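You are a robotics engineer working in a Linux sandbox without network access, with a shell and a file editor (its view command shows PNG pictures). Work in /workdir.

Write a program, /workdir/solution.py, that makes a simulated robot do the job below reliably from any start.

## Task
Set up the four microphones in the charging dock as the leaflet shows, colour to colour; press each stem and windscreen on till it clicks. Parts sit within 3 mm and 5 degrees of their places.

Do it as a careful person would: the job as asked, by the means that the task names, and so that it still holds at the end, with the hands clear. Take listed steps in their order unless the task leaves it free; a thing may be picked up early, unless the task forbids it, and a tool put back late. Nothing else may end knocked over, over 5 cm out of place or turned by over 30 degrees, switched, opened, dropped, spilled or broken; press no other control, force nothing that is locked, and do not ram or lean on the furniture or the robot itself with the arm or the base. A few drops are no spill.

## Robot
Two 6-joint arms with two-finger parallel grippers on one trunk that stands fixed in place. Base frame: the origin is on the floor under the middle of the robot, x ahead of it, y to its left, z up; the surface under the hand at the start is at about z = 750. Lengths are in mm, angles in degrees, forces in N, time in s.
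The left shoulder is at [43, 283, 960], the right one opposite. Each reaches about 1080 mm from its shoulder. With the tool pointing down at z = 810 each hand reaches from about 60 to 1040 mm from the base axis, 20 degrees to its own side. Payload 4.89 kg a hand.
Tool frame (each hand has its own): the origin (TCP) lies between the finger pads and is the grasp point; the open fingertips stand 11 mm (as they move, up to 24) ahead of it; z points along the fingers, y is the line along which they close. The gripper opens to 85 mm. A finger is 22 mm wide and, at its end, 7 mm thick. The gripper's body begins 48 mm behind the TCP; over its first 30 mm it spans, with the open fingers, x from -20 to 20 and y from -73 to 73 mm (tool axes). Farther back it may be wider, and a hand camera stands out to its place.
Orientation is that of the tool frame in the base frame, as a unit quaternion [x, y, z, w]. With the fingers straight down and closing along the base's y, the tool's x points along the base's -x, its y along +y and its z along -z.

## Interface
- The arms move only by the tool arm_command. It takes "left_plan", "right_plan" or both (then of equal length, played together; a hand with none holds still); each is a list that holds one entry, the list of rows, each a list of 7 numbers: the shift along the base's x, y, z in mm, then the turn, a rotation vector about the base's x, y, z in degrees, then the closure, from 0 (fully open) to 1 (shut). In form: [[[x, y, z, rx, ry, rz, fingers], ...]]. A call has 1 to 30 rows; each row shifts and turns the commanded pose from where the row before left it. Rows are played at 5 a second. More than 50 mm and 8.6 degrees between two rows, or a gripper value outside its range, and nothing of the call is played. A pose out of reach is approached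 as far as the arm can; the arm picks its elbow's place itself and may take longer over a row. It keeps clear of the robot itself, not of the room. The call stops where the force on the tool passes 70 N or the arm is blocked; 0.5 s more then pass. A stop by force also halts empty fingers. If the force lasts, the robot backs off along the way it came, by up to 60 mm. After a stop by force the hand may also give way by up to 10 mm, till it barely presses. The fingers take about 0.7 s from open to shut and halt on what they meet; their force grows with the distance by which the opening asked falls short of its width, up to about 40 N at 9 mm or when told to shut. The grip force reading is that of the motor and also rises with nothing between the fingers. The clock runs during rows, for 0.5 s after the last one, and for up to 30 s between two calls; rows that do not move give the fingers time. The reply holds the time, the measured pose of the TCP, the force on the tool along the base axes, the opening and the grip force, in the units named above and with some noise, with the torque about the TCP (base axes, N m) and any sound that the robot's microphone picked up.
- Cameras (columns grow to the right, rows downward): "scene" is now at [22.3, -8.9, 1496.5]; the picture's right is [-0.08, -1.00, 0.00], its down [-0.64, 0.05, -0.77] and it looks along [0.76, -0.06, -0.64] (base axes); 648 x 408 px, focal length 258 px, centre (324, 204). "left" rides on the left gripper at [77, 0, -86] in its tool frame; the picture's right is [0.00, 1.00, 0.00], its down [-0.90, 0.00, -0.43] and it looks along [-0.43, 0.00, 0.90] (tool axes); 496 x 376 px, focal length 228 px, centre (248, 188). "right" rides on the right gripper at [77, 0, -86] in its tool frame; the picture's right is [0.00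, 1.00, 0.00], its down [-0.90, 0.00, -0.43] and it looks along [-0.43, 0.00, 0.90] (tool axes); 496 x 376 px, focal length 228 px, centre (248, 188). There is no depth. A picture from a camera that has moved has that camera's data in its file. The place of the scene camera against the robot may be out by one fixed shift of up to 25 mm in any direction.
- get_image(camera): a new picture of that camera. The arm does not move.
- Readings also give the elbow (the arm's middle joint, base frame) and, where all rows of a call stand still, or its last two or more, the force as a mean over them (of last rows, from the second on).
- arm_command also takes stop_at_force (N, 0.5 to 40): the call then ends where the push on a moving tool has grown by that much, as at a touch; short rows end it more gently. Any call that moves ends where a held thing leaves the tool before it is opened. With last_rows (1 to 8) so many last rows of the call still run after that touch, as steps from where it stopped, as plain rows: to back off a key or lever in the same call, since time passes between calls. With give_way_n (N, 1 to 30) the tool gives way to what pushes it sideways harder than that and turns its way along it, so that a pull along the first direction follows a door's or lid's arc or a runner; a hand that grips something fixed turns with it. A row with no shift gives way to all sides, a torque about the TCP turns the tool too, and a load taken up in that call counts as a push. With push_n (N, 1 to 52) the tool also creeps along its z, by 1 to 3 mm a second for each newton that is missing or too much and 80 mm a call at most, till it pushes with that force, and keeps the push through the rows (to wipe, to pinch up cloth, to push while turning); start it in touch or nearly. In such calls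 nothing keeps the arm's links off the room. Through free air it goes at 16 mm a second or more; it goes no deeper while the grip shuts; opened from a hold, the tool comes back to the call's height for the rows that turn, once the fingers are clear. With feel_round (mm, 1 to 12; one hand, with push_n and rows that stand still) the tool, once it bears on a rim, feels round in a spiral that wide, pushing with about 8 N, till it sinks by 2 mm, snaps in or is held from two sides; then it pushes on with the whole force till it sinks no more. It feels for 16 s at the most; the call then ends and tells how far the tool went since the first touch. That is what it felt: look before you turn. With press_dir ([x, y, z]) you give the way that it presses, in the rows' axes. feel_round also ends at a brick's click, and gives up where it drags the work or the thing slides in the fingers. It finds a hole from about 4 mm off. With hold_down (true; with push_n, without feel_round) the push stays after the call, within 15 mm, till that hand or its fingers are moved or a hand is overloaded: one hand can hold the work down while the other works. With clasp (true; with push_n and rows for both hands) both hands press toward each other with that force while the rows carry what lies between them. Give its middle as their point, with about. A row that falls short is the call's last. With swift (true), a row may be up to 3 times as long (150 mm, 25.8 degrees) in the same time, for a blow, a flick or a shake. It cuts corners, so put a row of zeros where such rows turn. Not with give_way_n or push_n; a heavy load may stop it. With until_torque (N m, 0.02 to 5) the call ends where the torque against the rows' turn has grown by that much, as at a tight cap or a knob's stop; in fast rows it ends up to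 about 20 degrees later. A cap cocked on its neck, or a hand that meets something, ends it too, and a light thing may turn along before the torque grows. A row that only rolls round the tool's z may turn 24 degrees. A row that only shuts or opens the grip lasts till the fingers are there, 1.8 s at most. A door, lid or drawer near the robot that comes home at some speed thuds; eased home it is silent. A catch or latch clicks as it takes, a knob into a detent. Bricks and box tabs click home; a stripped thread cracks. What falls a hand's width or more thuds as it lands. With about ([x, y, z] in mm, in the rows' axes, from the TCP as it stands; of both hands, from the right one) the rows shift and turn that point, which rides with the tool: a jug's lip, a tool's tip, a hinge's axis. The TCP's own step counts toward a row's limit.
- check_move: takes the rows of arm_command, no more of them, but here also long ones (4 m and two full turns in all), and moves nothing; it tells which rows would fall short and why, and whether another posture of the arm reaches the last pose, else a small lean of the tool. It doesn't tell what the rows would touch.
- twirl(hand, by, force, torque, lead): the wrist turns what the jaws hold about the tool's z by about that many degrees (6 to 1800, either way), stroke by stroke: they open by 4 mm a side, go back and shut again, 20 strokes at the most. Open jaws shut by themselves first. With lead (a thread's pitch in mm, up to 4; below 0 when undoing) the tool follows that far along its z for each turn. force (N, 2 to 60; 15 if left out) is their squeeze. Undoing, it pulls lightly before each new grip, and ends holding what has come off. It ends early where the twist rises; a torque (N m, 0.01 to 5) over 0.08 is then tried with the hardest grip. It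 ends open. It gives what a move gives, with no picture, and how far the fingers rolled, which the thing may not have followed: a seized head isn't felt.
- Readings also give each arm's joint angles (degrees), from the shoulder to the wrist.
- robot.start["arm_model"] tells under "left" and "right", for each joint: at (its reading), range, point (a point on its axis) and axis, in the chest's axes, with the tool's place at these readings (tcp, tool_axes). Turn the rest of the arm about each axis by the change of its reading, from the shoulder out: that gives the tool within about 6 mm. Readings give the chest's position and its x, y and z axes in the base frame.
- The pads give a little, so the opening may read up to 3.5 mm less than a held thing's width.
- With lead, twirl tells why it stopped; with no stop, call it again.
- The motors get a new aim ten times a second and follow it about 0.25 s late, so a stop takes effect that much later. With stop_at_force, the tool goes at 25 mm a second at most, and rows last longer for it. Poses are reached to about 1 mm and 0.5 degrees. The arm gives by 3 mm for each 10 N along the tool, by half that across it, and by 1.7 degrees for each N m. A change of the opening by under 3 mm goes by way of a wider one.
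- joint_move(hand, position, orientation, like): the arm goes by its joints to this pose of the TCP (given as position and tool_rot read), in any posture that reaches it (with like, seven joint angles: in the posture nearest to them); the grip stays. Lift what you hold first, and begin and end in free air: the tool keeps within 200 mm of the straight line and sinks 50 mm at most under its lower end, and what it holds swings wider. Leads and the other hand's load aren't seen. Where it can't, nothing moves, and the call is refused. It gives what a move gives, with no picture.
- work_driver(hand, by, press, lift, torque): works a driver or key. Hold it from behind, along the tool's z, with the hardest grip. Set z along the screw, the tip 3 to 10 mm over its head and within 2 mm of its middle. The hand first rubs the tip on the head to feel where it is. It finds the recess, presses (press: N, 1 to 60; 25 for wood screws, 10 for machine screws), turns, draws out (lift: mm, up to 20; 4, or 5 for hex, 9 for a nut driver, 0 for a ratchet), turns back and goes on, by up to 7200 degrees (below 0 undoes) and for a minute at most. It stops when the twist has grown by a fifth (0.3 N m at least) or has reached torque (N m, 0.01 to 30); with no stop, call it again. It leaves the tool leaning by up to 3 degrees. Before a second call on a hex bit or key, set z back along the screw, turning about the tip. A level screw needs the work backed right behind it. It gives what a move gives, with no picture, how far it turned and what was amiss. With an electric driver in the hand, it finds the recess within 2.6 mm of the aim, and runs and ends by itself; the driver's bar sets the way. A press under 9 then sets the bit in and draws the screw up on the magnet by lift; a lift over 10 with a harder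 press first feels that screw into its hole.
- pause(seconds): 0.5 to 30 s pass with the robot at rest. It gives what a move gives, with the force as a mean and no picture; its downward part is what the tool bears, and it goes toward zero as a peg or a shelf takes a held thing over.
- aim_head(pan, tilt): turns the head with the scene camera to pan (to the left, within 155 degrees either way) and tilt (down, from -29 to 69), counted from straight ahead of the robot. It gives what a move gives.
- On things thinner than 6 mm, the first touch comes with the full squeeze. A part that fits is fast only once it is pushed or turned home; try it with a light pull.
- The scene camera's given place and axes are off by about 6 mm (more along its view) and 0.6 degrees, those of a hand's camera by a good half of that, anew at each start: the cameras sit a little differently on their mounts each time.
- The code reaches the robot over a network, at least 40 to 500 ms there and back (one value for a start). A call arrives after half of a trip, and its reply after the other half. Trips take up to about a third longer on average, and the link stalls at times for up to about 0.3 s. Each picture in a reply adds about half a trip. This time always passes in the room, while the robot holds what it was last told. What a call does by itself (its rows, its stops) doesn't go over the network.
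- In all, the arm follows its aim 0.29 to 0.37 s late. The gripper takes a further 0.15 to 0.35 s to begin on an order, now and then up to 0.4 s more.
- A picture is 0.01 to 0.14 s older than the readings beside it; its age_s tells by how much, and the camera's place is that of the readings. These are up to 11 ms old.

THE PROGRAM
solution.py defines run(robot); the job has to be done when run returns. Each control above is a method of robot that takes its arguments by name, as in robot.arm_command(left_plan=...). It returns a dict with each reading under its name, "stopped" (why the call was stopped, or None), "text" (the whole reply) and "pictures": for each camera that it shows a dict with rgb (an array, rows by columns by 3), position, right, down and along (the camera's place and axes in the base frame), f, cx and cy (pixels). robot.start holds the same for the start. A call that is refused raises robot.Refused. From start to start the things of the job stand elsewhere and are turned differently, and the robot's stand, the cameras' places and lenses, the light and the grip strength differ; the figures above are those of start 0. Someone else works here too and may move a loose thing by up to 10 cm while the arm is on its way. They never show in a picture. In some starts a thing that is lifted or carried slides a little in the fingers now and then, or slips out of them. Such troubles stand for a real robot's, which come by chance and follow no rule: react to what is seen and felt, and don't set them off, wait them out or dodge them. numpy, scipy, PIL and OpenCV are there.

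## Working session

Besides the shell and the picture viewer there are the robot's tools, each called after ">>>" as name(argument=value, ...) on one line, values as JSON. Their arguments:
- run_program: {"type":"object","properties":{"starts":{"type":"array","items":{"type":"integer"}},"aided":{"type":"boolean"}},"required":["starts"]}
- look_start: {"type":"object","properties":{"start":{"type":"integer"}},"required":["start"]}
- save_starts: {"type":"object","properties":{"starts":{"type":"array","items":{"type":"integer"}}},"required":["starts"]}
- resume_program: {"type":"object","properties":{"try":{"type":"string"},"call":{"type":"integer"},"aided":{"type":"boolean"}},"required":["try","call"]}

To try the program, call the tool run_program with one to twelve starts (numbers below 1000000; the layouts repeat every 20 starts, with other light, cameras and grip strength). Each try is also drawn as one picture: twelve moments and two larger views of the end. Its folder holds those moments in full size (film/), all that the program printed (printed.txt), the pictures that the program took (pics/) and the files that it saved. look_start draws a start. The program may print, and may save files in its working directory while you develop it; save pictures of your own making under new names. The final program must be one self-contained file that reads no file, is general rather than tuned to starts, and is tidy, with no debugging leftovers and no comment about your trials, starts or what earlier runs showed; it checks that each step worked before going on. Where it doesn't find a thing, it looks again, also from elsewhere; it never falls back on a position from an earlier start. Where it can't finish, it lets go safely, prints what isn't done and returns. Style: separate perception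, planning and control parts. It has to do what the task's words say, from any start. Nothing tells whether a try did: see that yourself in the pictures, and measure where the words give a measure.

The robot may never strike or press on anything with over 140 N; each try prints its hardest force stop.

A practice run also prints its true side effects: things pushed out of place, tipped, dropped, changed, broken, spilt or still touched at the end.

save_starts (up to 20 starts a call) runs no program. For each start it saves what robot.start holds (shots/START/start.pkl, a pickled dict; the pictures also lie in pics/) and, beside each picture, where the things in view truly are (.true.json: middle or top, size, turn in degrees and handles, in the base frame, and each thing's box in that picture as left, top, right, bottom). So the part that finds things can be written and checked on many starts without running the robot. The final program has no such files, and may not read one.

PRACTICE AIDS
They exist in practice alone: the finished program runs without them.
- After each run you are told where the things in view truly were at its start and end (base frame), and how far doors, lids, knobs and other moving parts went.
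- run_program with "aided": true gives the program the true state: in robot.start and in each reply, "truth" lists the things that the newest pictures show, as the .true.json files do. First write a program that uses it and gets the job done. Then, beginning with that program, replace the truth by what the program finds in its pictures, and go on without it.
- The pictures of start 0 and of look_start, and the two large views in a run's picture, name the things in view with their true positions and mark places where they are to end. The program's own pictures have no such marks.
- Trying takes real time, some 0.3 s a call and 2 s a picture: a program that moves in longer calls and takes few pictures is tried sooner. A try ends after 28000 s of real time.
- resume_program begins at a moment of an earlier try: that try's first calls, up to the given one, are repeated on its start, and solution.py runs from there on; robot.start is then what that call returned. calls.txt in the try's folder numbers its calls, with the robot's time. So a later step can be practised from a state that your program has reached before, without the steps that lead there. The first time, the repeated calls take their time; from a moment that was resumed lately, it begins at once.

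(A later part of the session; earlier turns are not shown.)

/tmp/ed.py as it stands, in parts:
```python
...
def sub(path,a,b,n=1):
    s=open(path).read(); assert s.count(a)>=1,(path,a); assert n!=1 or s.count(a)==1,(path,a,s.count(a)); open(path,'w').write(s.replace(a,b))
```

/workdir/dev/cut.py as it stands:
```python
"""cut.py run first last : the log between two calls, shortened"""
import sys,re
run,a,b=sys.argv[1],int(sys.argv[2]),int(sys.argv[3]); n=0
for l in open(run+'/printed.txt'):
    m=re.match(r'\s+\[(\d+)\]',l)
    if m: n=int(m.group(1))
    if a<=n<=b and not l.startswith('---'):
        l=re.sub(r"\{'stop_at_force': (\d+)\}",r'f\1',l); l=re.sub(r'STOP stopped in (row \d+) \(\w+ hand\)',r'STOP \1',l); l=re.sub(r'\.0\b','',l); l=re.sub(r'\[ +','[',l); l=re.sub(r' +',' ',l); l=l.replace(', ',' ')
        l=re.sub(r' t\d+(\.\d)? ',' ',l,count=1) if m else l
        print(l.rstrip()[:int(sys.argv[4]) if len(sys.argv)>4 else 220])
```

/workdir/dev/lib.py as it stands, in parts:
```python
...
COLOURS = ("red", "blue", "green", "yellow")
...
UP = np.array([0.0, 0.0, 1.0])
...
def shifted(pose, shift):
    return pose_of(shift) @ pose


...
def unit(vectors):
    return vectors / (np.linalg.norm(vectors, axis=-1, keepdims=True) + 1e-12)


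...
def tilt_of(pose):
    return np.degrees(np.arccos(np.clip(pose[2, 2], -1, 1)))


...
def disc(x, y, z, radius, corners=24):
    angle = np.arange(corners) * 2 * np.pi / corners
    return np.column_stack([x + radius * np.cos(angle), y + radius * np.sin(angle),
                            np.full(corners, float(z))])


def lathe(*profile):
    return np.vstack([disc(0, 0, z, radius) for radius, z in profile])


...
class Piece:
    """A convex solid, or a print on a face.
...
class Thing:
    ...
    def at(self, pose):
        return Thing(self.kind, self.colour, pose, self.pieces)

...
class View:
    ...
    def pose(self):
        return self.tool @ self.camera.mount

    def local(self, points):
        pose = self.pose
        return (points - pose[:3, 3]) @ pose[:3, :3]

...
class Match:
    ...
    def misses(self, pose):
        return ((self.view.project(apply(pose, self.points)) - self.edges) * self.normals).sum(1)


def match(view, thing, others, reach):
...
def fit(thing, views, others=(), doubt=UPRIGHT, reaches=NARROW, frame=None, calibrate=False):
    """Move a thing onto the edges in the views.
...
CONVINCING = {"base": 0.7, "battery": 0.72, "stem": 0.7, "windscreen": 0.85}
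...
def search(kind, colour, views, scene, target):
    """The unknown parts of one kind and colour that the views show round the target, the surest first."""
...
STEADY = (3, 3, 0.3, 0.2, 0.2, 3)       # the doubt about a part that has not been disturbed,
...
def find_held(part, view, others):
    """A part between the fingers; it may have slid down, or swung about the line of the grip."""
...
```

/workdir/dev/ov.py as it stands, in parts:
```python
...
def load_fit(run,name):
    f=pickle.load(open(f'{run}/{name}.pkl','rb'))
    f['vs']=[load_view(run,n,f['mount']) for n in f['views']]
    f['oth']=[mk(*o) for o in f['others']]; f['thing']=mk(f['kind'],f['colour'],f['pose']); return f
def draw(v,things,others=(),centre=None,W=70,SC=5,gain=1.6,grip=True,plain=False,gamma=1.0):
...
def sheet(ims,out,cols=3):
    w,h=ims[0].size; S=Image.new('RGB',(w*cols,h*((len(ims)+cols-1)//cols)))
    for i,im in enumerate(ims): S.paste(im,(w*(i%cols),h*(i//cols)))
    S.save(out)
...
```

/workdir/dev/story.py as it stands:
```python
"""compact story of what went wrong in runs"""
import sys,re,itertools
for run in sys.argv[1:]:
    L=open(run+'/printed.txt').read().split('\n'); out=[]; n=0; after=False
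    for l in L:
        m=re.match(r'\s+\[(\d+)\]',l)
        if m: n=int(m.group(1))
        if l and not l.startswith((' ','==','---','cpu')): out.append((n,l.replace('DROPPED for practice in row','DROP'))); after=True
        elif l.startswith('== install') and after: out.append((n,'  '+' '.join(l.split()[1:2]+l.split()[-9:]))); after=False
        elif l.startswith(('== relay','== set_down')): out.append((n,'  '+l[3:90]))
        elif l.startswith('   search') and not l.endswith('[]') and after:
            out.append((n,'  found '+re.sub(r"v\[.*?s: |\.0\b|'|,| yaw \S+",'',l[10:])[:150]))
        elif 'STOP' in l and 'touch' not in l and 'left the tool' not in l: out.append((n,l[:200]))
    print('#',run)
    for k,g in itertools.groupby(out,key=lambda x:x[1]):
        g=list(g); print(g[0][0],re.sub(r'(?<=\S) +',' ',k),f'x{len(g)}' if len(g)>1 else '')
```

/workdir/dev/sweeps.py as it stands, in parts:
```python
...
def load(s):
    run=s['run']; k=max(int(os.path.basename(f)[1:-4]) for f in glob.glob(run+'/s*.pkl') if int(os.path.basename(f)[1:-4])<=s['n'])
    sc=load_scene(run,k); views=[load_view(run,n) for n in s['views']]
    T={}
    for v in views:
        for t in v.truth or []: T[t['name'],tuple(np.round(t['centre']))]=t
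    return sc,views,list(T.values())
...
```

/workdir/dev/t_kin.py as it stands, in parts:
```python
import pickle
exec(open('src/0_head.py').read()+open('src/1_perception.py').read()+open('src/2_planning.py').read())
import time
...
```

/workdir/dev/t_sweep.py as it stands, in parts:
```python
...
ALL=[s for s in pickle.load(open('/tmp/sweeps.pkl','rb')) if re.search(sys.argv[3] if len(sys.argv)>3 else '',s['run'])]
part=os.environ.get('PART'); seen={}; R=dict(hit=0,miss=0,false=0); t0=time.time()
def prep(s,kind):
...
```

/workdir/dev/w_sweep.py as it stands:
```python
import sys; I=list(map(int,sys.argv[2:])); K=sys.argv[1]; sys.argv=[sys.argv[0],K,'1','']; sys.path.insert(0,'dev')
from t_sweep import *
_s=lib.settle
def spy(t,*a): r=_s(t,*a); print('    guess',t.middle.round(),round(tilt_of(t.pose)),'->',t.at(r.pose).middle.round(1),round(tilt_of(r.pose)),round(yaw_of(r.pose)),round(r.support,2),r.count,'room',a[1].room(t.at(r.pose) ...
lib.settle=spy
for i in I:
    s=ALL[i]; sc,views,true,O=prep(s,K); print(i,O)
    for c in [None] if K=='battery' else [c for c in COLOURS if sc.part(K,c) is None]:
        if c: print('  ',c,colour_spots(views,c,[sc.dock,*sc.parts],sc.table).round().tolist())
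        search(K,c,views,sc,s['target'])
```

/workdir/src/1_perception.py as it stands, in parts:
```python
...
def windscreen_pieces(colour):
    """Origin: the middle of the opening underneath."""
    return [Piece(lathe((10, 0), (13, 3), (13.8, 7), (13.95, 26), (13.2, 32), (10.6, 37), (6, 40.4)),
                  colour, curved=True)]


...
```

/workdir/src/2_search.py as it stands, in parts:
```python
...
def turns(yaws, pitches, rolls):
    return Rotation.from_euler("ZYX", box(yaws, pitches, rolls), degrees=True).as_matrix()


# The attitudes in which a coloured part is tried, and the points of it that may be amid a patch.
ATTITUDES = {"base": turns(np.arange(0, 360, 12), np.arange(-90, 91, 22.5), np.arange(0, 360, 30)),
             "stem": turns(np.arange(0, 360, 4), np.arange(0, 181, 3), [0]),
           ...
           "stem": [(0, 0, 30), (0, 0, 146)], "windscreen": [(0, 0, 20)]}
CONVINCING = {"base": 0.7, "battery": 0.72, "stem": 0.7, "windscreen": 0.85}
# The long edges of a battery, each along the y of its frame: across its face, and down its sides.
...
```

View /tmp/a.png

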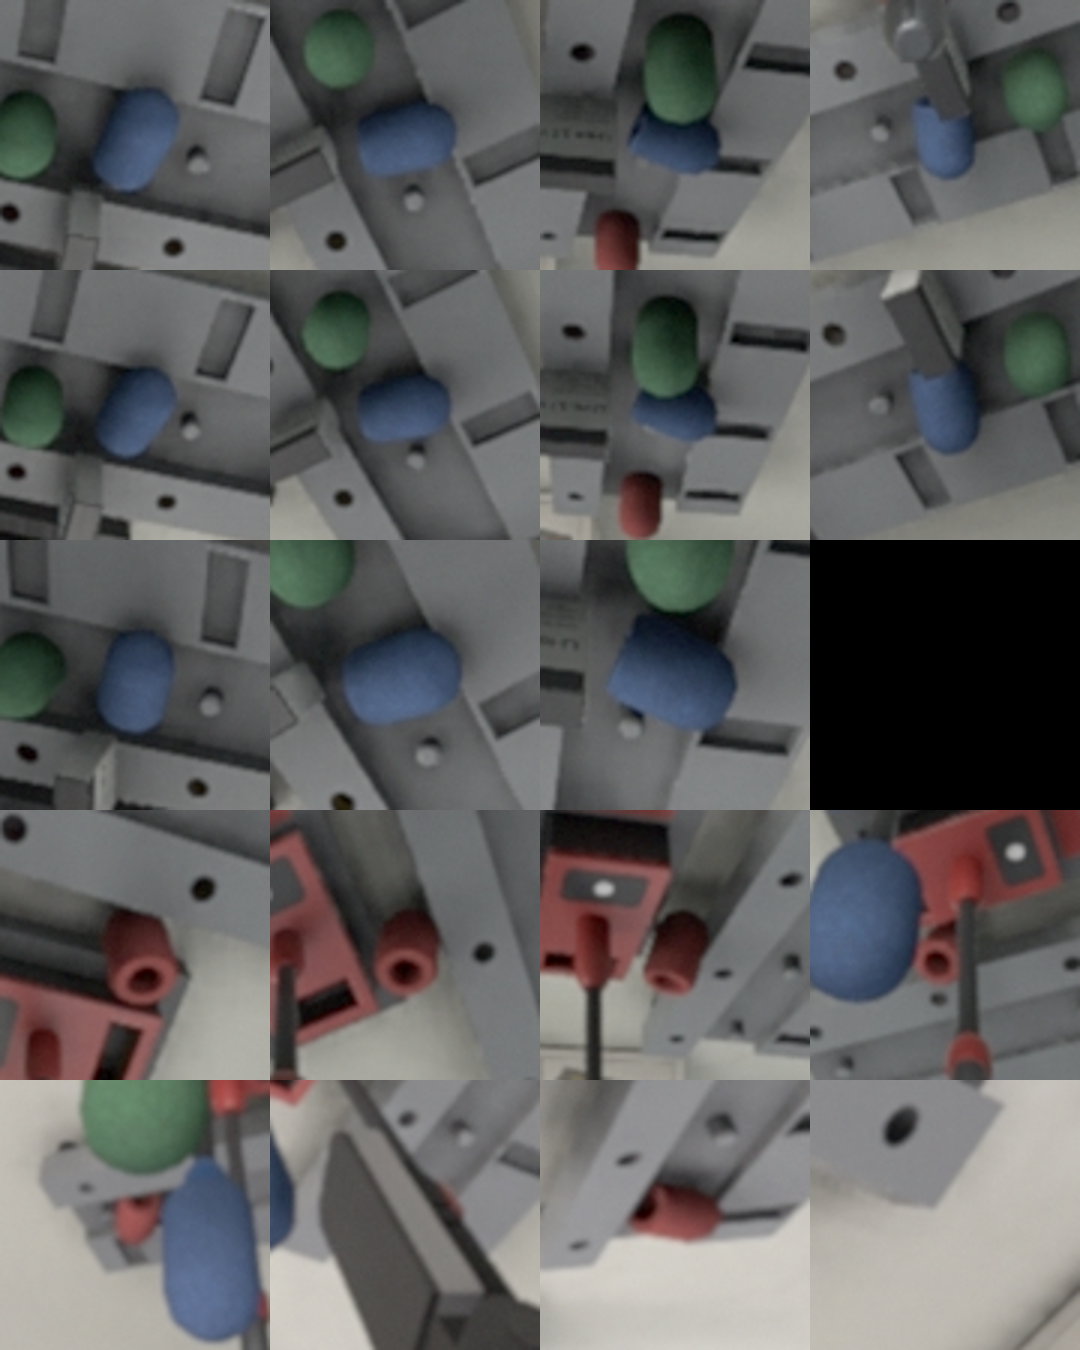

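```bash
cd /workdir && export OMP_NUM_THREADS=1 OPENBLAS_NUM_THREADS=1 && cat > dev/m_ws.py <<'E'
import sys; sys.argv=[sys.argv[0],'windscreen','1','']; sys.path.insert(0,'dev')
from t_sweep import *
lib.CONVINCING['windscreen']=0.6
pts=[]; ims=[]
for i in (44,45,68,69,70,100,105,133,135,145,147,98,99):
    s=ALL[i]; sc,views,true,O=prep(s,'windscreen')
    for c in COLOURS:
        if sc.part('windscreen',c): continue
        for p in search('windscreen',c,views,sc,s['target'])[:1]:
            e=p.middle-O[0][0]
            if np.linalg.norm(e)>4: continue
            print(i,c,e.round(1),round(tilt_of(p.pose)),O[0][1])
            p=p.at(shifted(p.pose,-e*0.5))
            for v in views:
                ray=unit(p.middle-v.pose[:3,3])
                if abs(ray@p.pose[:3,2])>0.45: continue
                m=match(v,p,sc.solids,2.9); ok=m.found
                if ok.sum()<20: continue
                mm=v.local(p.middle)[2]/v.focal; ms=-m.misses(p.pose)*mm
                pts+=[(q[2],np.hypot(*q[:2]),d) for q,d in zip(m.points[ok],ms[ok])]
                if len(ims)<12 and mm<1.3: ims.append(draw(v,[p],sc.solids,W=25,SC=8,gain=1.3,gamma=0.7,grip=False))
pts=np.array(pts)
for lo,hi in zip([-1,0.1,2,5,10,15,20,25,29,33,36,39,40.3],[0.1,2,5,10,15,20,25,29,33,36,39,40.3,41]):
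    k=(pts[:,0]>=lo)&(pts[:,0]<hi); print(lo,hi,k.sum(),np.median(pts[k,1]).round(1),np.percentile(pts[k,2],[25,50,75]).round(2))
sheet(ims,'/tmp/a.png',4)
E
python3 dev/m_ws.py
```

```text
44 green [-0.1 -0.4 -0.4] 90 90
45 green [-0.1 -0.5 -0.6] 90 90
68 green [-0.3  1.   0.6] 74 73
69 green [-1.   0.4 -0.2] 75 73
70 red [ 0.6 -0.6 -0.3] 90 90
100 green [-1.6 -1.3  0. ] 90 89
105 red [-0.7 -0.2  0.8] 159 161
133 blue [ 0.2 -0.   1.7] 81 77
135 blue [0.1 0.2 2.3] 88 77
145 blue [ 0.  -0.3  1.1] 81 77
147 blue [ 0.3 -0.1  1.6] 79 77
98 yellow [-0.4 -0.3  0.2] 0 0
99 yellow [ 0.  -0.6  0.3] 0 0
-1 0.1 245 9.9 [-0.3   0.19  0.69]
0.1 2 71 11.0 [0.41 0.82 1.21]
2 5 113 13.0 [0.16 0.46 0.94]
5 10 141 13.8 [-0.16  0.38  0.71]
10 15 138 13.8 [-0.19  0.32  0.7 ]
15 20 143 13.9 [-0.42  0.19  0.58]
20 25 148 13.9 [-0.48  0.12  0.56]
25 29 129 13.8 [-0.35  0.13  0.62]
29 33 149 13.3 [-0.37  0.07  0.4 ]
33 36 107 11.8 [-0.11  0.35  0.61]
36 39 165 10.2 [-0.43 -0.01  0.26]
39 40.3 63 6.8 [-0.27  0.12  0.35]
40.3 41 170 6.0 [-0.5  -0.06  0.34]
```

View /tmp/a.png

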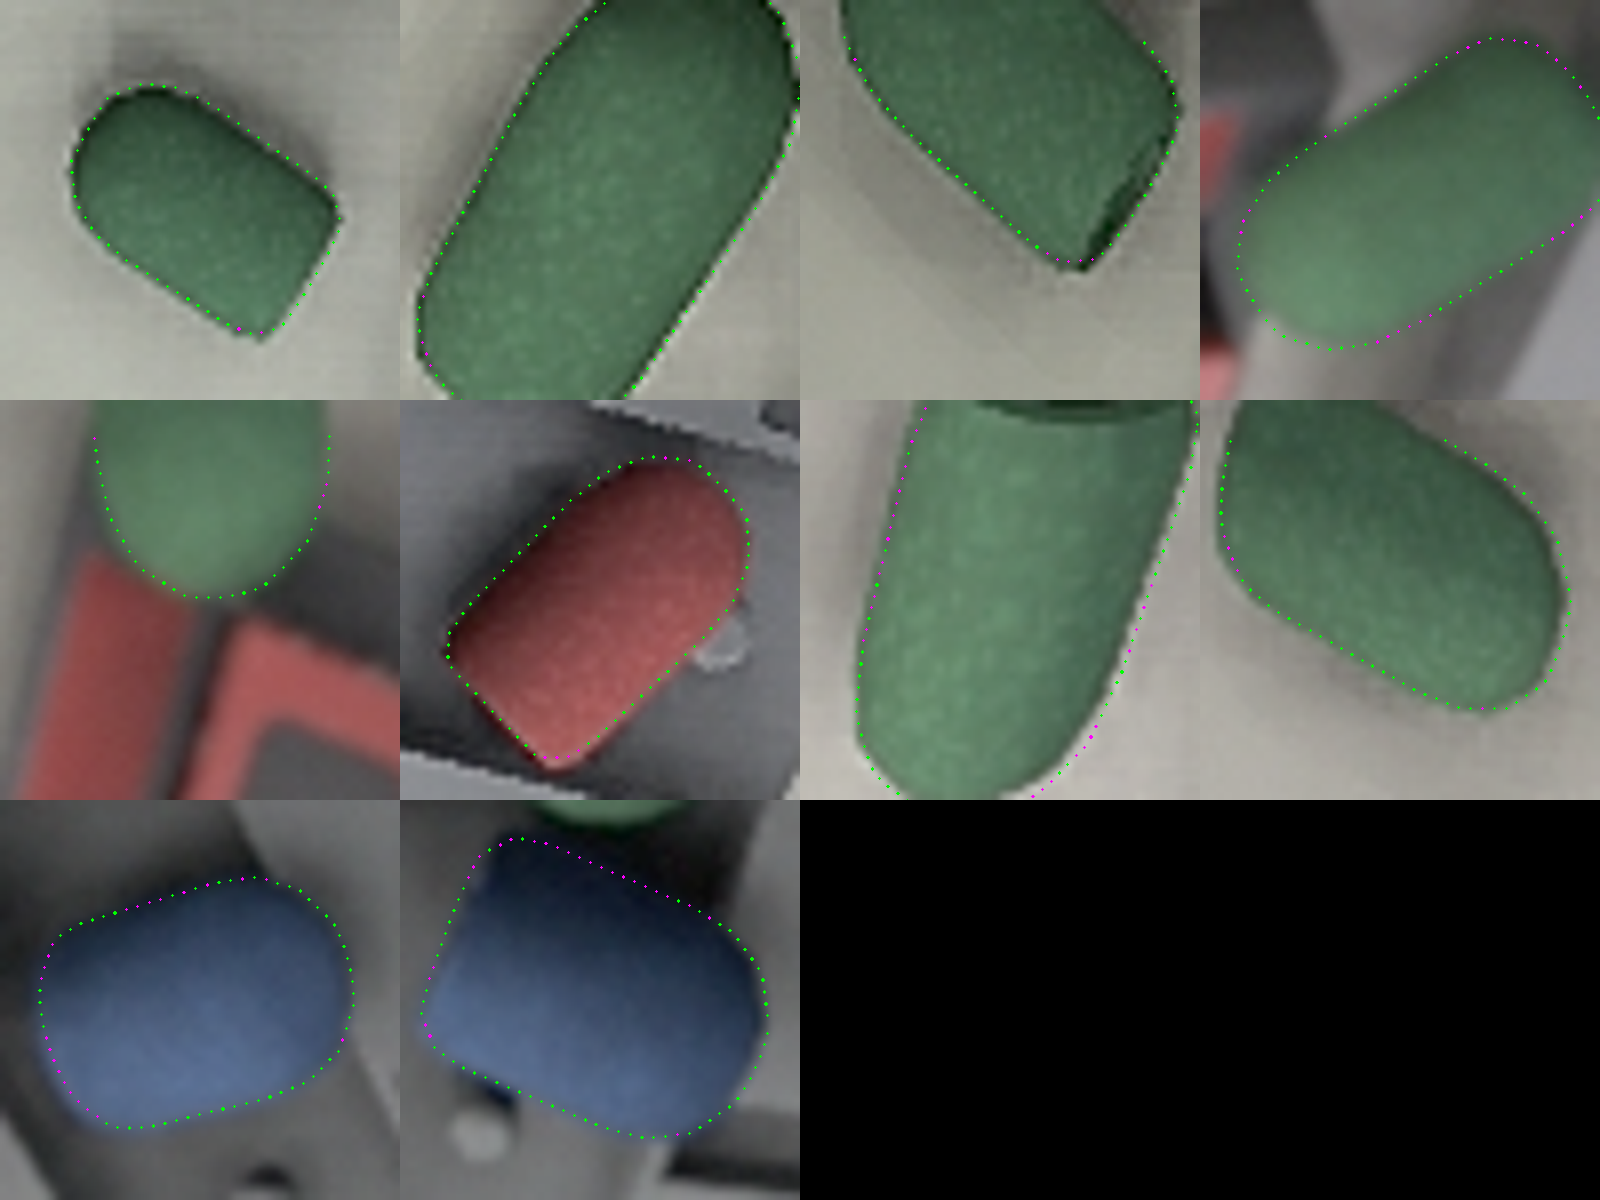

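```bash
cd /workdir && export OMP_NUM_THREADS=1 OPENBLAS_NUM_THREADS=1 && cat > /tmp/f.py <<'E'
import sys; sys.path.insert(0,'dev')
from ov import *
import lib
D=[]
for p in sorted(glob.glob('runs/010_*/f*windscreen*.pkl')):
    if p.endswith('_w.pkl'): continue
    run,n=p.rsplit('/',1); f=load_fit(run,n[:-4]); v=f['vs'][-1]
    T=[x for x in v.truth if 'windscreen' in x['name']]; x=min(T,key=lambda x:np.linalg.norm(f['thing'].middle-x['centre'])); D.append((f,np.array(x['centre'])))
for prof in [((10,0),(13,3),(13.8,7),(13.95,26),(13.2,32),(10.6,37),(6,40.4)),((12,0),(13.5,2),(14,6),(14,26),(13.3,32),(10.7,37),(6,40.4)),((11.5,0),(13.3,2),(13.9,6),(13.95,26),(13.2,32),(10.6,37),(6,40.4)),((12.5,0),(13.6,2),(13.9,6),(13.95,26),(13.2,32),(10.6,37),(6,40.4))]:
    R={0:[],1:[]}
    for f,c in D:
        t=Thing('windscreen',f['colour'],f['start'],[Piece(lathe(*prof),f['colour'],curved=True)]); held='frame' in f['kw'] and f['kw']['frame'] is not None
        r=lib.find_held(t,f['vs'][0],f['oth']) if held else fit(t,f['vs'],f['oth'],STEADY)
        if r: R[int(held)].append((r.support,*(t.at(r.pose).middle-c)))
    print(prof[:2],*[(len(v),np.mean(v,0).round(2),np.std(v,0).round(2)) for v in R.values()])
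E
python3 /tmp/f.py
```

```text
((10, 0), (13, 3)) (50, array([ 0.92, -0.39,  0.12,  0.84]), array([0.06, 0.65, 0.8 , 0.45])) (29, array([ 0.81, -0.73,  0.46,  0.8 ]), array([0.11, 0.69, 0.78, 1.26]))
((12, 0), (13.5, 2)) (50, array([ 0.95,  0.01, -0.03,  0.62]), array([0.04, 0.71, 0.71, 0.44])) (29, array([0.79, 0.1 , 0.35, 0.24]), array([0.13, 0.73, 0.65, 1.24]))
((11.5, 0), (13.3, 2)) (50, array([ 0.95, -0.07,  0.01,  0.71]), array([0.03, 0.69, 0.71, 0.44])) (29, array([ 0.79, -0.11,  0.36,  0.47]), array([0.13, 0.71, 0.66, 1.24]))
((12.5, 0), (13.6, 2)) (50, array([ 0.95,  0.07, -0.04,  0.65]), array([0.04, 0.72, 0.72, 0.44])) (29, array([0.77, 0.16, 0.32, 0.32]), array([0.14, 0.79, 0.63, 1.21]))
```

```bash
cd /workdir && export OMP_NUM_THREADS=1 OPENBLAS_NUM_THREADS=1 && python3 - <<'E'
import sys; sys.path.insert(0,'dev')
from ed import sub
sub('src/1_perception.py','''    return [Piece(lathe((10, 0), (13, 3), (13.8, 7), (13.95, 26), (13.2, 32), (10.6, 37), (6, 40.4)),
                  colour, curved=True)]''','''    foam = lathe((12, 0), (13.5, 2), (14, 6), (14, 26), (13.3, 32), (10.7, 37), (6, 40.4))
    return [Piece(foam, colour, curved=True), Piece(disc(0, 0, -0.05, 6.3), "dark", -UP)]''')
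sub('src/2_search.py','''"base": turns(np.arange(0, 360, 12), np.arange(-90, 91, 22.5), np.arange(0, 360, 30)),''','''"base": turns(np.arange(0, 360, 12), np.arange(-90, 91, 15), np.arange(-100, 101, 20)),''')
sub('src/2_search.py','"windscreen": 0.85}','"windscreen": 0.75}')
E
./build.sh; python3 dev/w_sweep.py windscreen 104 105 44 100| cut -c1-150; cat > dev/h_sweep.py <<'E'
"""hostile: search a coloured kind while it is out of the picture or all others are unknown; list wrong finds"""
import sys; K=sys.argv[1]; sys.argv=[sys.argv[0],K,'1','']; sys.path.insert(0,'dev')
from t_sweep import *
SUR=pickle.load(open('/tmp/surveys.pkl','rb')); lib.CONVINCING[K]=0.55; TR=[];FA=[]
for i,s in enumerate(ALL+SUR):
    if i%8!=4*int(part): continue
    sc,views,true,O=prep(s,K); sc.parts=[p for p in sc.parts if p.kind=='battery']
    for c in COLOURS:
        got=[]; _s=lib.settle
        def spy(*a): r=_s(*a); got.append(r); return r
        lib.settle=spy; F=search(K,c,views,sc,s['target']); lib.settle=_s
        for j,p in enumerate(F):
            r=[r for r in got if r.pose is p.pose][0]; e=min([np.linalg.norm(p.middle-q) for q,t in true],default=99)
            (TR if e<6 else FA).append((round(r.support,2),r.count,j,round(tilt_of(p.pose)),i))
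print(K,'true',len(TR),sorted(TR)[:8]); print('false',sorted(FA)[::-1][:14])
E
for k in windscreen stem base; do (PART=0 python3 dev/h_sweep.py $k & PART=1 python3 dev/h_sweep.py $k; wait) | sed 's/np.float64//g'; done
```

```text
104 [(array([831.,  73., 785.]), 161)]
   red [[833.0, 71.0, 792.0], [1040.0, 4.0, 797.0], [1052.0, -6.0, 812.0], [1079.0, -4.0, 859.0], [1111.0, -9.0, 925.0], [928.0, 68.0, 924.0], [949.0,
    guess [833.  72. 794.] 17 -> [831.9  71.6 791.9] 21 -57 0.82 170 room [15.7]
    guess [830.  73. 790.] 162 -> [831.2  73.2 787.3] 161 -55 0.88 239 room [13.4]
    guess [837.  74. 791.] 153 -> [831.1  73.1 787.3] 161 -144 0.87 238 room [13.4]
    guess [835.  69. 791.] 6 -> [831.9  71.6 791.9] 21 140 0.82 171 room [15.7]
    guess [831.  73. 792.] 130 -> [831.1  73.2 787.3] 160 -37 0.88 239 room [13.4]
105 [(array([831.,  73., 785.]), 161)]
   red [[1062.0, -147.0, 810.0], [1041.0, 3.0, 794.0], [1051.0, -6.0, 812.0], [834.0, 72.0, 808.0], [1075.0, -4.0, 860.0], [1118.0, -25.0, 918.0], [88
    guess [829.  72. 790.] 156 -> [830.3  73.1 784.9] 161 -55 0.8 229 room [13.4]
    guess [832.  72. 791.] 31 -> [831.4  71.4 789.7] 19 -20 0.83 169 room [15.3]
    guess [834.  77. 785.] 149 -> [830.3  73.2 784.9] 161 -100 0.81 231 room [13.4]
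    guess [830.  69. 801.] 19 -> [831.4  71.5 789.7] 19 -48 0.82 168 room [15.3]
    guess [838.  75. 788.] 146 -> [830.3  73.1 784.9] 161 -154 0.81 225 room [13.4]
44 [(array([687.,  42., 764.]), 90)]
   green [[687.0, 41.0, 765.0], [1024.0, -106.0, 802.0], [868.0, -120.0, 929.0], [1051.0, -102.0, 847.0], [1057.0, -256.0, 814.0]]
    guess [687.  41. 766.] 90 -> [686.7  41.7 763.6] 90 -109 1.06 260 room [14.8]
    guess [690.  40. 766.] 75 -> [688.7  40.9 763.3] 90 68 0.65 278 room [14.5]
    guess [689.  40. 765.] 105 -> [688.9  40.9 763.4] 90 -111 0.66 278 room [14.5]
    guess [687.  42. 763.] 114 -> [686.7  41.6 763.6] 90 71 1.08 260 room [14.8]
    guess [686.  41. 766.] 136 -> [686.7  41.7 763.7] 90 -110 1.06 260 room [14.8]
100 [(array([654.,  46., 764.]), 89)]
   green [[652.0, 45.0, 764.0], [1050.0, -62.0, 800.0], [1076.0, -61.0, 846.0]]
    guess [653.  44. 764.] 90 -> [652.8  44.6 763.9] 90 -97 1.08 290 room [13.3]
    guess [650.  46. 761.] 105 -> [649.2  45.1 764. ] 90 -97 0.76 309 room [13.4]
    guess [650.  45. 765.] 75 -> [649.4  45.  764. ] 90 -97 0.8 292 room [13.4]
    guess [652.  44. 765.] 62 -> [652.8  44.6 763.9] 90 83 1.08 289 room [13.3]
    guess [652.  44. 762.] 114 -> [652.8  44.7 763.9] 90 83 1.07 288 room [13.3]
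windscreen true 24 [((0.66), 136, 0, 0, 48), ((0.74), 92, 0, 0, 128), ((0.79), 118, 0, 0, 88), ((0.81), 235, 0, 76, 160), ((0.84), 260, 0, 161, 104), ((0.87), 156, 0, 0, 112), ((0.9), 182, 0, 0, 40), ((0.93), 89, 0, 90, 80)]
false [((0.73), 146, 0, 165, 136), ((0.56), 280, 0, 90, 40)]
windscreen true 42 [((0.8), 92, 0, 0, 132), ((0.81), 95, 0, 0, 100), ((0.87), 143, 0, 0, 124), ((0.87), 160, 0, 0, 92), ((0.89), 91, 0, 90, 84), ((0.9), 174, 0, 0, 20), ((0.91), 90, 0, 90, 76), ((0.92), 227, 0, 74, 68)]
false [((0.6), 40, 0, 0, 156), ((0.57), 204, 0, 83, 140), ((0.56), 204, 0, 0, 68)]
stem true 66 [((0.58), 436, 0, 0, 4), ((0.78), 417, 0, 0, 148), ((0.81), 616, 0, 0, 60), ((0.83), 470, 0, 90, 44), ((0.83), 551, 0, 0, 60), ((0.87), 576, 0, 0, 180), ((0.87), 609, 0, 0, 148), ((0.88), 421, 0, 20, 124)]
false [((0.83), 292, 1, 0, 108), ((0.81), 164, 1, 0, 140), ((0.8), 201, 0, 90, 60), ((0.78), 298, 1, 0, 116), ((0.74), 524, 0, 0, 100), ((0.67), 263, 1, 0, 108), ((0.66), 31, 0, 16, 156), ((0.65), 479, 0, 180, 148), ((0.64), 474, 0, 180, 132), ((0.63), 505, 1, 0, 92), ((0.62), 505, 0, 180, 4), ((0.62), 423, 0, 67, 60), ((0.6), 274, 1, 0, 124), ((0.56), 428, 1, 0, 36)]
stem true 60 [((0.57), 512, 0, 0, 136), ((0.65), 424, 0, 0, 152), ((0.66), 484, 0, 0, 8), ((0.77), 482, 0, 0, 128), ((0.79), 447, 0, 0, 72), ((0.79), 482, 0, 0, 160), ((0.83), 364, 0, 0, 104), ((0.86), 603, 0, 82, 56)]
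false [((0.81), 189, 1, 0, 64), ((0.76), 413, 0, 0, 64), ((0.73), 254, 2, 0, 120), ((0.68), 337, 1, 0, 120), ((0.66), 475, 0, 180, 152), ((0.65), 286, 1, 0, 112), ((0.63), 443, 1, 0, 160), ((0.6), 512, 2, 0, 160), ((0.59), 451, 3, 0, 160), ((0.58), 237, 1, 0, 120)]
base true 32 [((0.8), 976, 0, 1, 84), ((0.8), 980, 0, 1, 76), ((0.82), 1008, 0, 0, 60), ((0.82), 1096, 0, 0, 148), ((0.83), 1089, 0, 0, 132), ((0.89), 1089, 0, 0, 52), ((0.9), 477, 0, 0, 140), ((0.9), 943, 0, 1, 44)]
false [((0.92), 231, 0, 180, 36), ((0.81), 180, 1, 90, 36), ((0.79), 183, 0, 90, 28), ((0.68), 227, 0, 180, 92), ((0.63), 209, 1, 180, 60)]
base true 36 [((0.65), 699, 0, 0, 64), ((0.78), 1054, 0, 0, 80), ((0.79), 976, 0, 1, 80), ((0.8), 980, 0, 1, 72), ((0.81), 925, 0, 0, 40), ((0.81), 960, 0, 0, 160), ((0.82), 920, 0, 0, 128), ((0.83), 1091, 0, 0, 128)]
false [((1.02), 179, 0, 180, 56), ((0.82), 194, 1, 180, 48), ((0.67), 198, 0, 180, 24), ((0.67), 185, 0, 180, 72), ((0.64), 98, 0, 118, 136), ((0.61), 59, 0, 90, 24), ((0.6), 201, 0, 180, 104)]
```

```bash
cd /workdir && python3 dev/story.py runs/011_start14 | cut -c1-170 | sed -n 1,60p | grep -n -i -A3 "stem" | head -24; python3 dev/cut.py runs/011_start14 294 304 | cut -c1-230 | tail -14; echo; python3 dev/story.py runs/011_start13 | cut -c1-170 | grep -B3 -A4 "no longer where" | tail -12
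```

```text
13:277 yellow stem: DROP 8 of 14 
14:286   found stem yellow [[ 697.4 -164.1 756.3] y-27 t82 truth [689 -251 769] tilt 82 err [ 0.8 -0.4 -0.4]] 
15-294   install yellow right h112 w7.4 lean -20 short 0.0 m5.3 
16:303 yellow stem: the fingers did not shut on it as they should 
17:312   found stem yellow [[ 698.6 -164. 756.3] y-157 t82 truth [690 -251 769] tilt 82 err [ 0.8 -0.2 -0.4]] 
18-320   install yellow right h112 w7.4 lean -20 short 0.0 m5.3 
19:331 yellow stem: the fingers did not shut on it as they should 
20:340   found stem yellow [[ 697.7 -164.5 756.6] y-76 t82 truth [690 -252 769] tilt 82 err [ 0.3 0.2 -0. ]] 
21-340   found battery None [[ 808.9 -164.7 756. ] y153 t90 truth [835 -172 790] tilt 0 err [-46.1 7.3 -34. ]] 
22-348   install green right h165 w11.2 lean 0 short 0.0 m9.0 
23:396 red stem: DROP 4 of 6 
24:413   found stem red [[816.2 -34.8 814.3] y99 t112 truth [875 -93 781] tilt 112 err [-0.6 0.7 -0.4]] 
25-413   install red right h112 w7.4 lean -65 short 0.0 m0.4 
26:444 yellow stem: the fingers did not shut on it as they should 
27:453   found stem yellow [[ 698.2 -164.8 756.4] y-149 t82 truth [691 -252 769] tilt 82 err [ 0.5 -0.2 -0.4]] 
28-461   install yellow right h112 w7.4 lean -20 short 0.0 m5.3 
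29:471 yellow stem: the fingers did not shut on it as they should 
30:480   found stem yellow [[ 699. -165.1 756.4] y-32 t82 truth [692 -253 769] tilt 82 err [ 0.5 0.5 -0.2]] 
31-488   install yellow right h112 w7.4 lean -20 short 0.0 m5.3 
32:498 yellow stem: the fingers did not shut on it as they should 
33:507   found stem yellow [[ 698.9 -165.4 756.4] y-63 t82 truth [691 -253 769] tilt 82 err [ 0.6 0.3 -0. ]] 
34-515   install green right h19 w28 lean 0 short 0.0 m8.7 
35-527 green windscreen: DROP 4 of 15 
36-537   found windscreen green [[742.2 38.2 779. ] y-53 t74 truth [751 20 784] tilt 73 err [-0.3 1. 0.6]] 
 search battery None v[289 291 293 295] 3.4s: []
== install yellow stem yellow right h112 w7.4 lean -20 short 0 m5.3
 [296] r 3r d[0. 0. 0.] at [786.5 -84.6 991.9] F [0.4 0.1 -0.5] w 28.1 0.1
 [297] r 14r d[-100.3 -204.1 -170.6] at [687.6 -289.5 821.1] F [0.2 0.3 0.2] w 28.1 0.1
 fit yellow stem v[298] s0.85 n209 at [697.7 -163.6 756.2] yaw -27.6 tilt 82 moved [0.2 0.5 -0.1] truth [689 -251 769] yaw -10 tilt 82 err [0.7 0.1 -0.5] pred [0.8 -0.4 -0.4]
 [299] r 6r d[-1.9 1.5 -20. ] {'stop_at_force': 8} at [684.5 -287.5 800.5] F [-0.1 0.1 -0.4] w 28.1 0.1
 [300] r 2r d[1.2 -0.5 0.6] {'stop_at_force': 8} at [686.1 -288 801.6] F [0 -0.2 1.1] w 28.1 0
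 [301] r 7r d[0. 0. -22.4] {'stop_at_force': 8} at [686.3 -287.5 779.8] F [0.7 0.7 0.9] w 28.1 0
 [302] r 3r d[0. 0. 0.] at [686.3 -287.5 779.7] F [-0.8 -0.3 0.6] w 14.7 38.1
 [303] r 3r d[0. 0. 0.] at [686.3 -287.5 779.8] F [0.2 -0.3 -0.3] w 28.4 0
yellow stem: the fingers did not shut on it as they should
== recover yellow stem
 [304] r 6r d[0. 0. 42.] at [685.5 -287.8 821] F [-0.8 0.1 0.5] w 28.4 0.1
== sweep [690. -251. 768.]

416 red battery: no grip on it was found x3
416   install yellow right h165 w11.2 lean -15 short 0.0 m7.6 
427 yellow stem: DROP 8 of 12 
--
488 blue stem: DROP 7 of 9 
498   found stem blue [[802. -44.1 802.3] y-50 t84 truth [821 -130 812] tilt 84 err [-0. -0.1 -0.9]] 
506   install blue right h165 w11.2 lean 25 short 0.0 m5.2 
520 blue stem: the blue base is no longer where it was 
520   set_down right [802. -44. 802.] 
535   found stem blue [[970.6 22.5 756.6] y-170 t90 truth [985 -65 758] tilt 90 err [ 1.3 0.4 -1.5]] 
535   found battery None [[ 941.9 -212.5 755.4] y163 t90 truth [923 -207 757] tilt 90 err [-0.2 0.3 -1.6]] 
543 blue stem: no grip on it was found 
```

```bash
cd /workdir && export OMP_NUM_THREADS=1 OPENBLAS_NUM_THREADS=1 && python3 dev/cut.py runs/011_start13 506 521 | cut -c1-230; ls runs/011_start13/f51* runs/011_start13/f52*; python3 - <<'E'
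import sys; sys.path.insert(0,'dev')
from ov import *
f=load_fit('runs/011_start14','f298_stem_yellow'); ims=[draw(f['vs'][0],[f['thing']],f['oth'],W=180,SC=2,gain=1.2,gamma=0.8)]
p=sorted(glob.glob('runs/011_start13/f5[12]*base_blue*'))[0]; f=load_fit('runs/011_start13',os.path.basename(p)[:-4]); ims.append(draw(f['vs'][0],[f['thing']],f['oth'],W=180,SC=2,gain=1.2,gamma=0.8))
sheet(ims,'/tmp/a.png',2)
E
```

```text
 [506] r 13r d[118.8 25.8 41.9] at [788.3 -34.3 992] F [-0.8 -0.1 -0.1] w 85.3 0.1
 search battery None v[501 503 505 507] 3.9s: []
 plan blue stem True 7.4 s
== install blue stem blue right h165 w11.2 lean 25 short 0 m5.2
 [508] r 3r d[0. 0. 0.] at [788.3 -34.4 992.1] F [-0.4 0.3 0.3] w 30.4 0
 [509] r 30r d[53.5 -182.3 -121.6] at [841.7 -216.2 871.5] F [-0.8 -0.3 -0.7] w 30.4 0.1
 [510] r 3r d[-0.6 0.7 -2.8] at [841.2 -216 868.3] F [-0.4 0.5 0.2] w 30.4 0
 fit blue stem v[511] s0.82 n65 at [802.4 -43.7 802.4] yaw -50.4 tilt 84.2 moved [0.4 0.4 0.1] truth [821 -130 812] yaw -21 tilt 84 err [0.1 0.3 -0.6] pred [-0. -0.1 -0.9]
 [512] r 6r d[-0.2 0.4 -20.9] {'stop_at_force': 8} at [841.6 -215.2 847.2] F [-0.1 0.3 0] w 30.4 0.1
 [513] r 2r d[-0.4 -0.3 0.8] {'stop_at_force': 8} at [841 -215.7 848] F [0.1 0 -0.1] w 30.4 0.1
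 [514] r 7r d[0. 0. -21.8] {'stop_at_force': 8} at [841 -215.6 826.6] F [-0.1 0.2 0.5] w 30.4 0
 [515] r 3r d[0. 0. 0.] at [841.1 -215.6 826.7] F [-0.3 0.5 0.5] w 15.6 31.7
 [516] r 7r d[0. 0. 52.] at [841 -215.6 878.6] F [0.8 0.4 -0.6] w 15.6 31.6
 [517] r 30r d[-32.7 155.1 124.2] at [808.1 -59.9 1003.3] F [-0.1 -0.2 0.7] w 15.2 31.9
 [518] r 3r d[-2.2 6. -3.4] at [806.1 -53.8 999.5] F [-0.3 -0.9 -0.1] w 15.2 32.4
 fit held blue stem v[519] s0.43 n70 at [810. -60.5 825.8] tilt 5 moved [7.9 -12.2 4.2] truth [804 -122 871] yaw -91 tilt 0 err [2. 68. 43.] pred [-1.8 73.4 39.1]
 [520] r 5r d[0.7 -1.3 -4.1] at [806.3 -55.3 995.1] F [1.5 0.9 -0.9] w 15.2 31.2
 fit held blue stem v[521] s0.41 n69 at [803.9 -52.7 822.2] tilt 1.2 moved [0.4 -3. 0.9] truth [804 -122 871] yaw -91 tilt 0 err [-1.1 70.9 39.6] pred [-0.9 72.5 38.7]
 fit blue base v[521] s0.34 n97 at [806. -48.4 761.7] yaw -0.1 tilt 0.1 moved [-0.1 0.5 0. ] truth [807 -49 779] yaw -90 tilt 0 err [-1. 0.6 -0.3] pred [-1. 0.1 -0.3]
blue stem: the blue base is no longer where it was
== recover blue stem
== set_down right [802. -44. 802.]
runs/011_start13/f511_stem_blue.pkl
runs/011_start13/f519_stem_blue.pkl
runs/011_start13/f521_base_blue.pkl
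runs/011_start13/f521_stem_blue.pkl
runs/011_start13/f524_stem_blue.pkl
```

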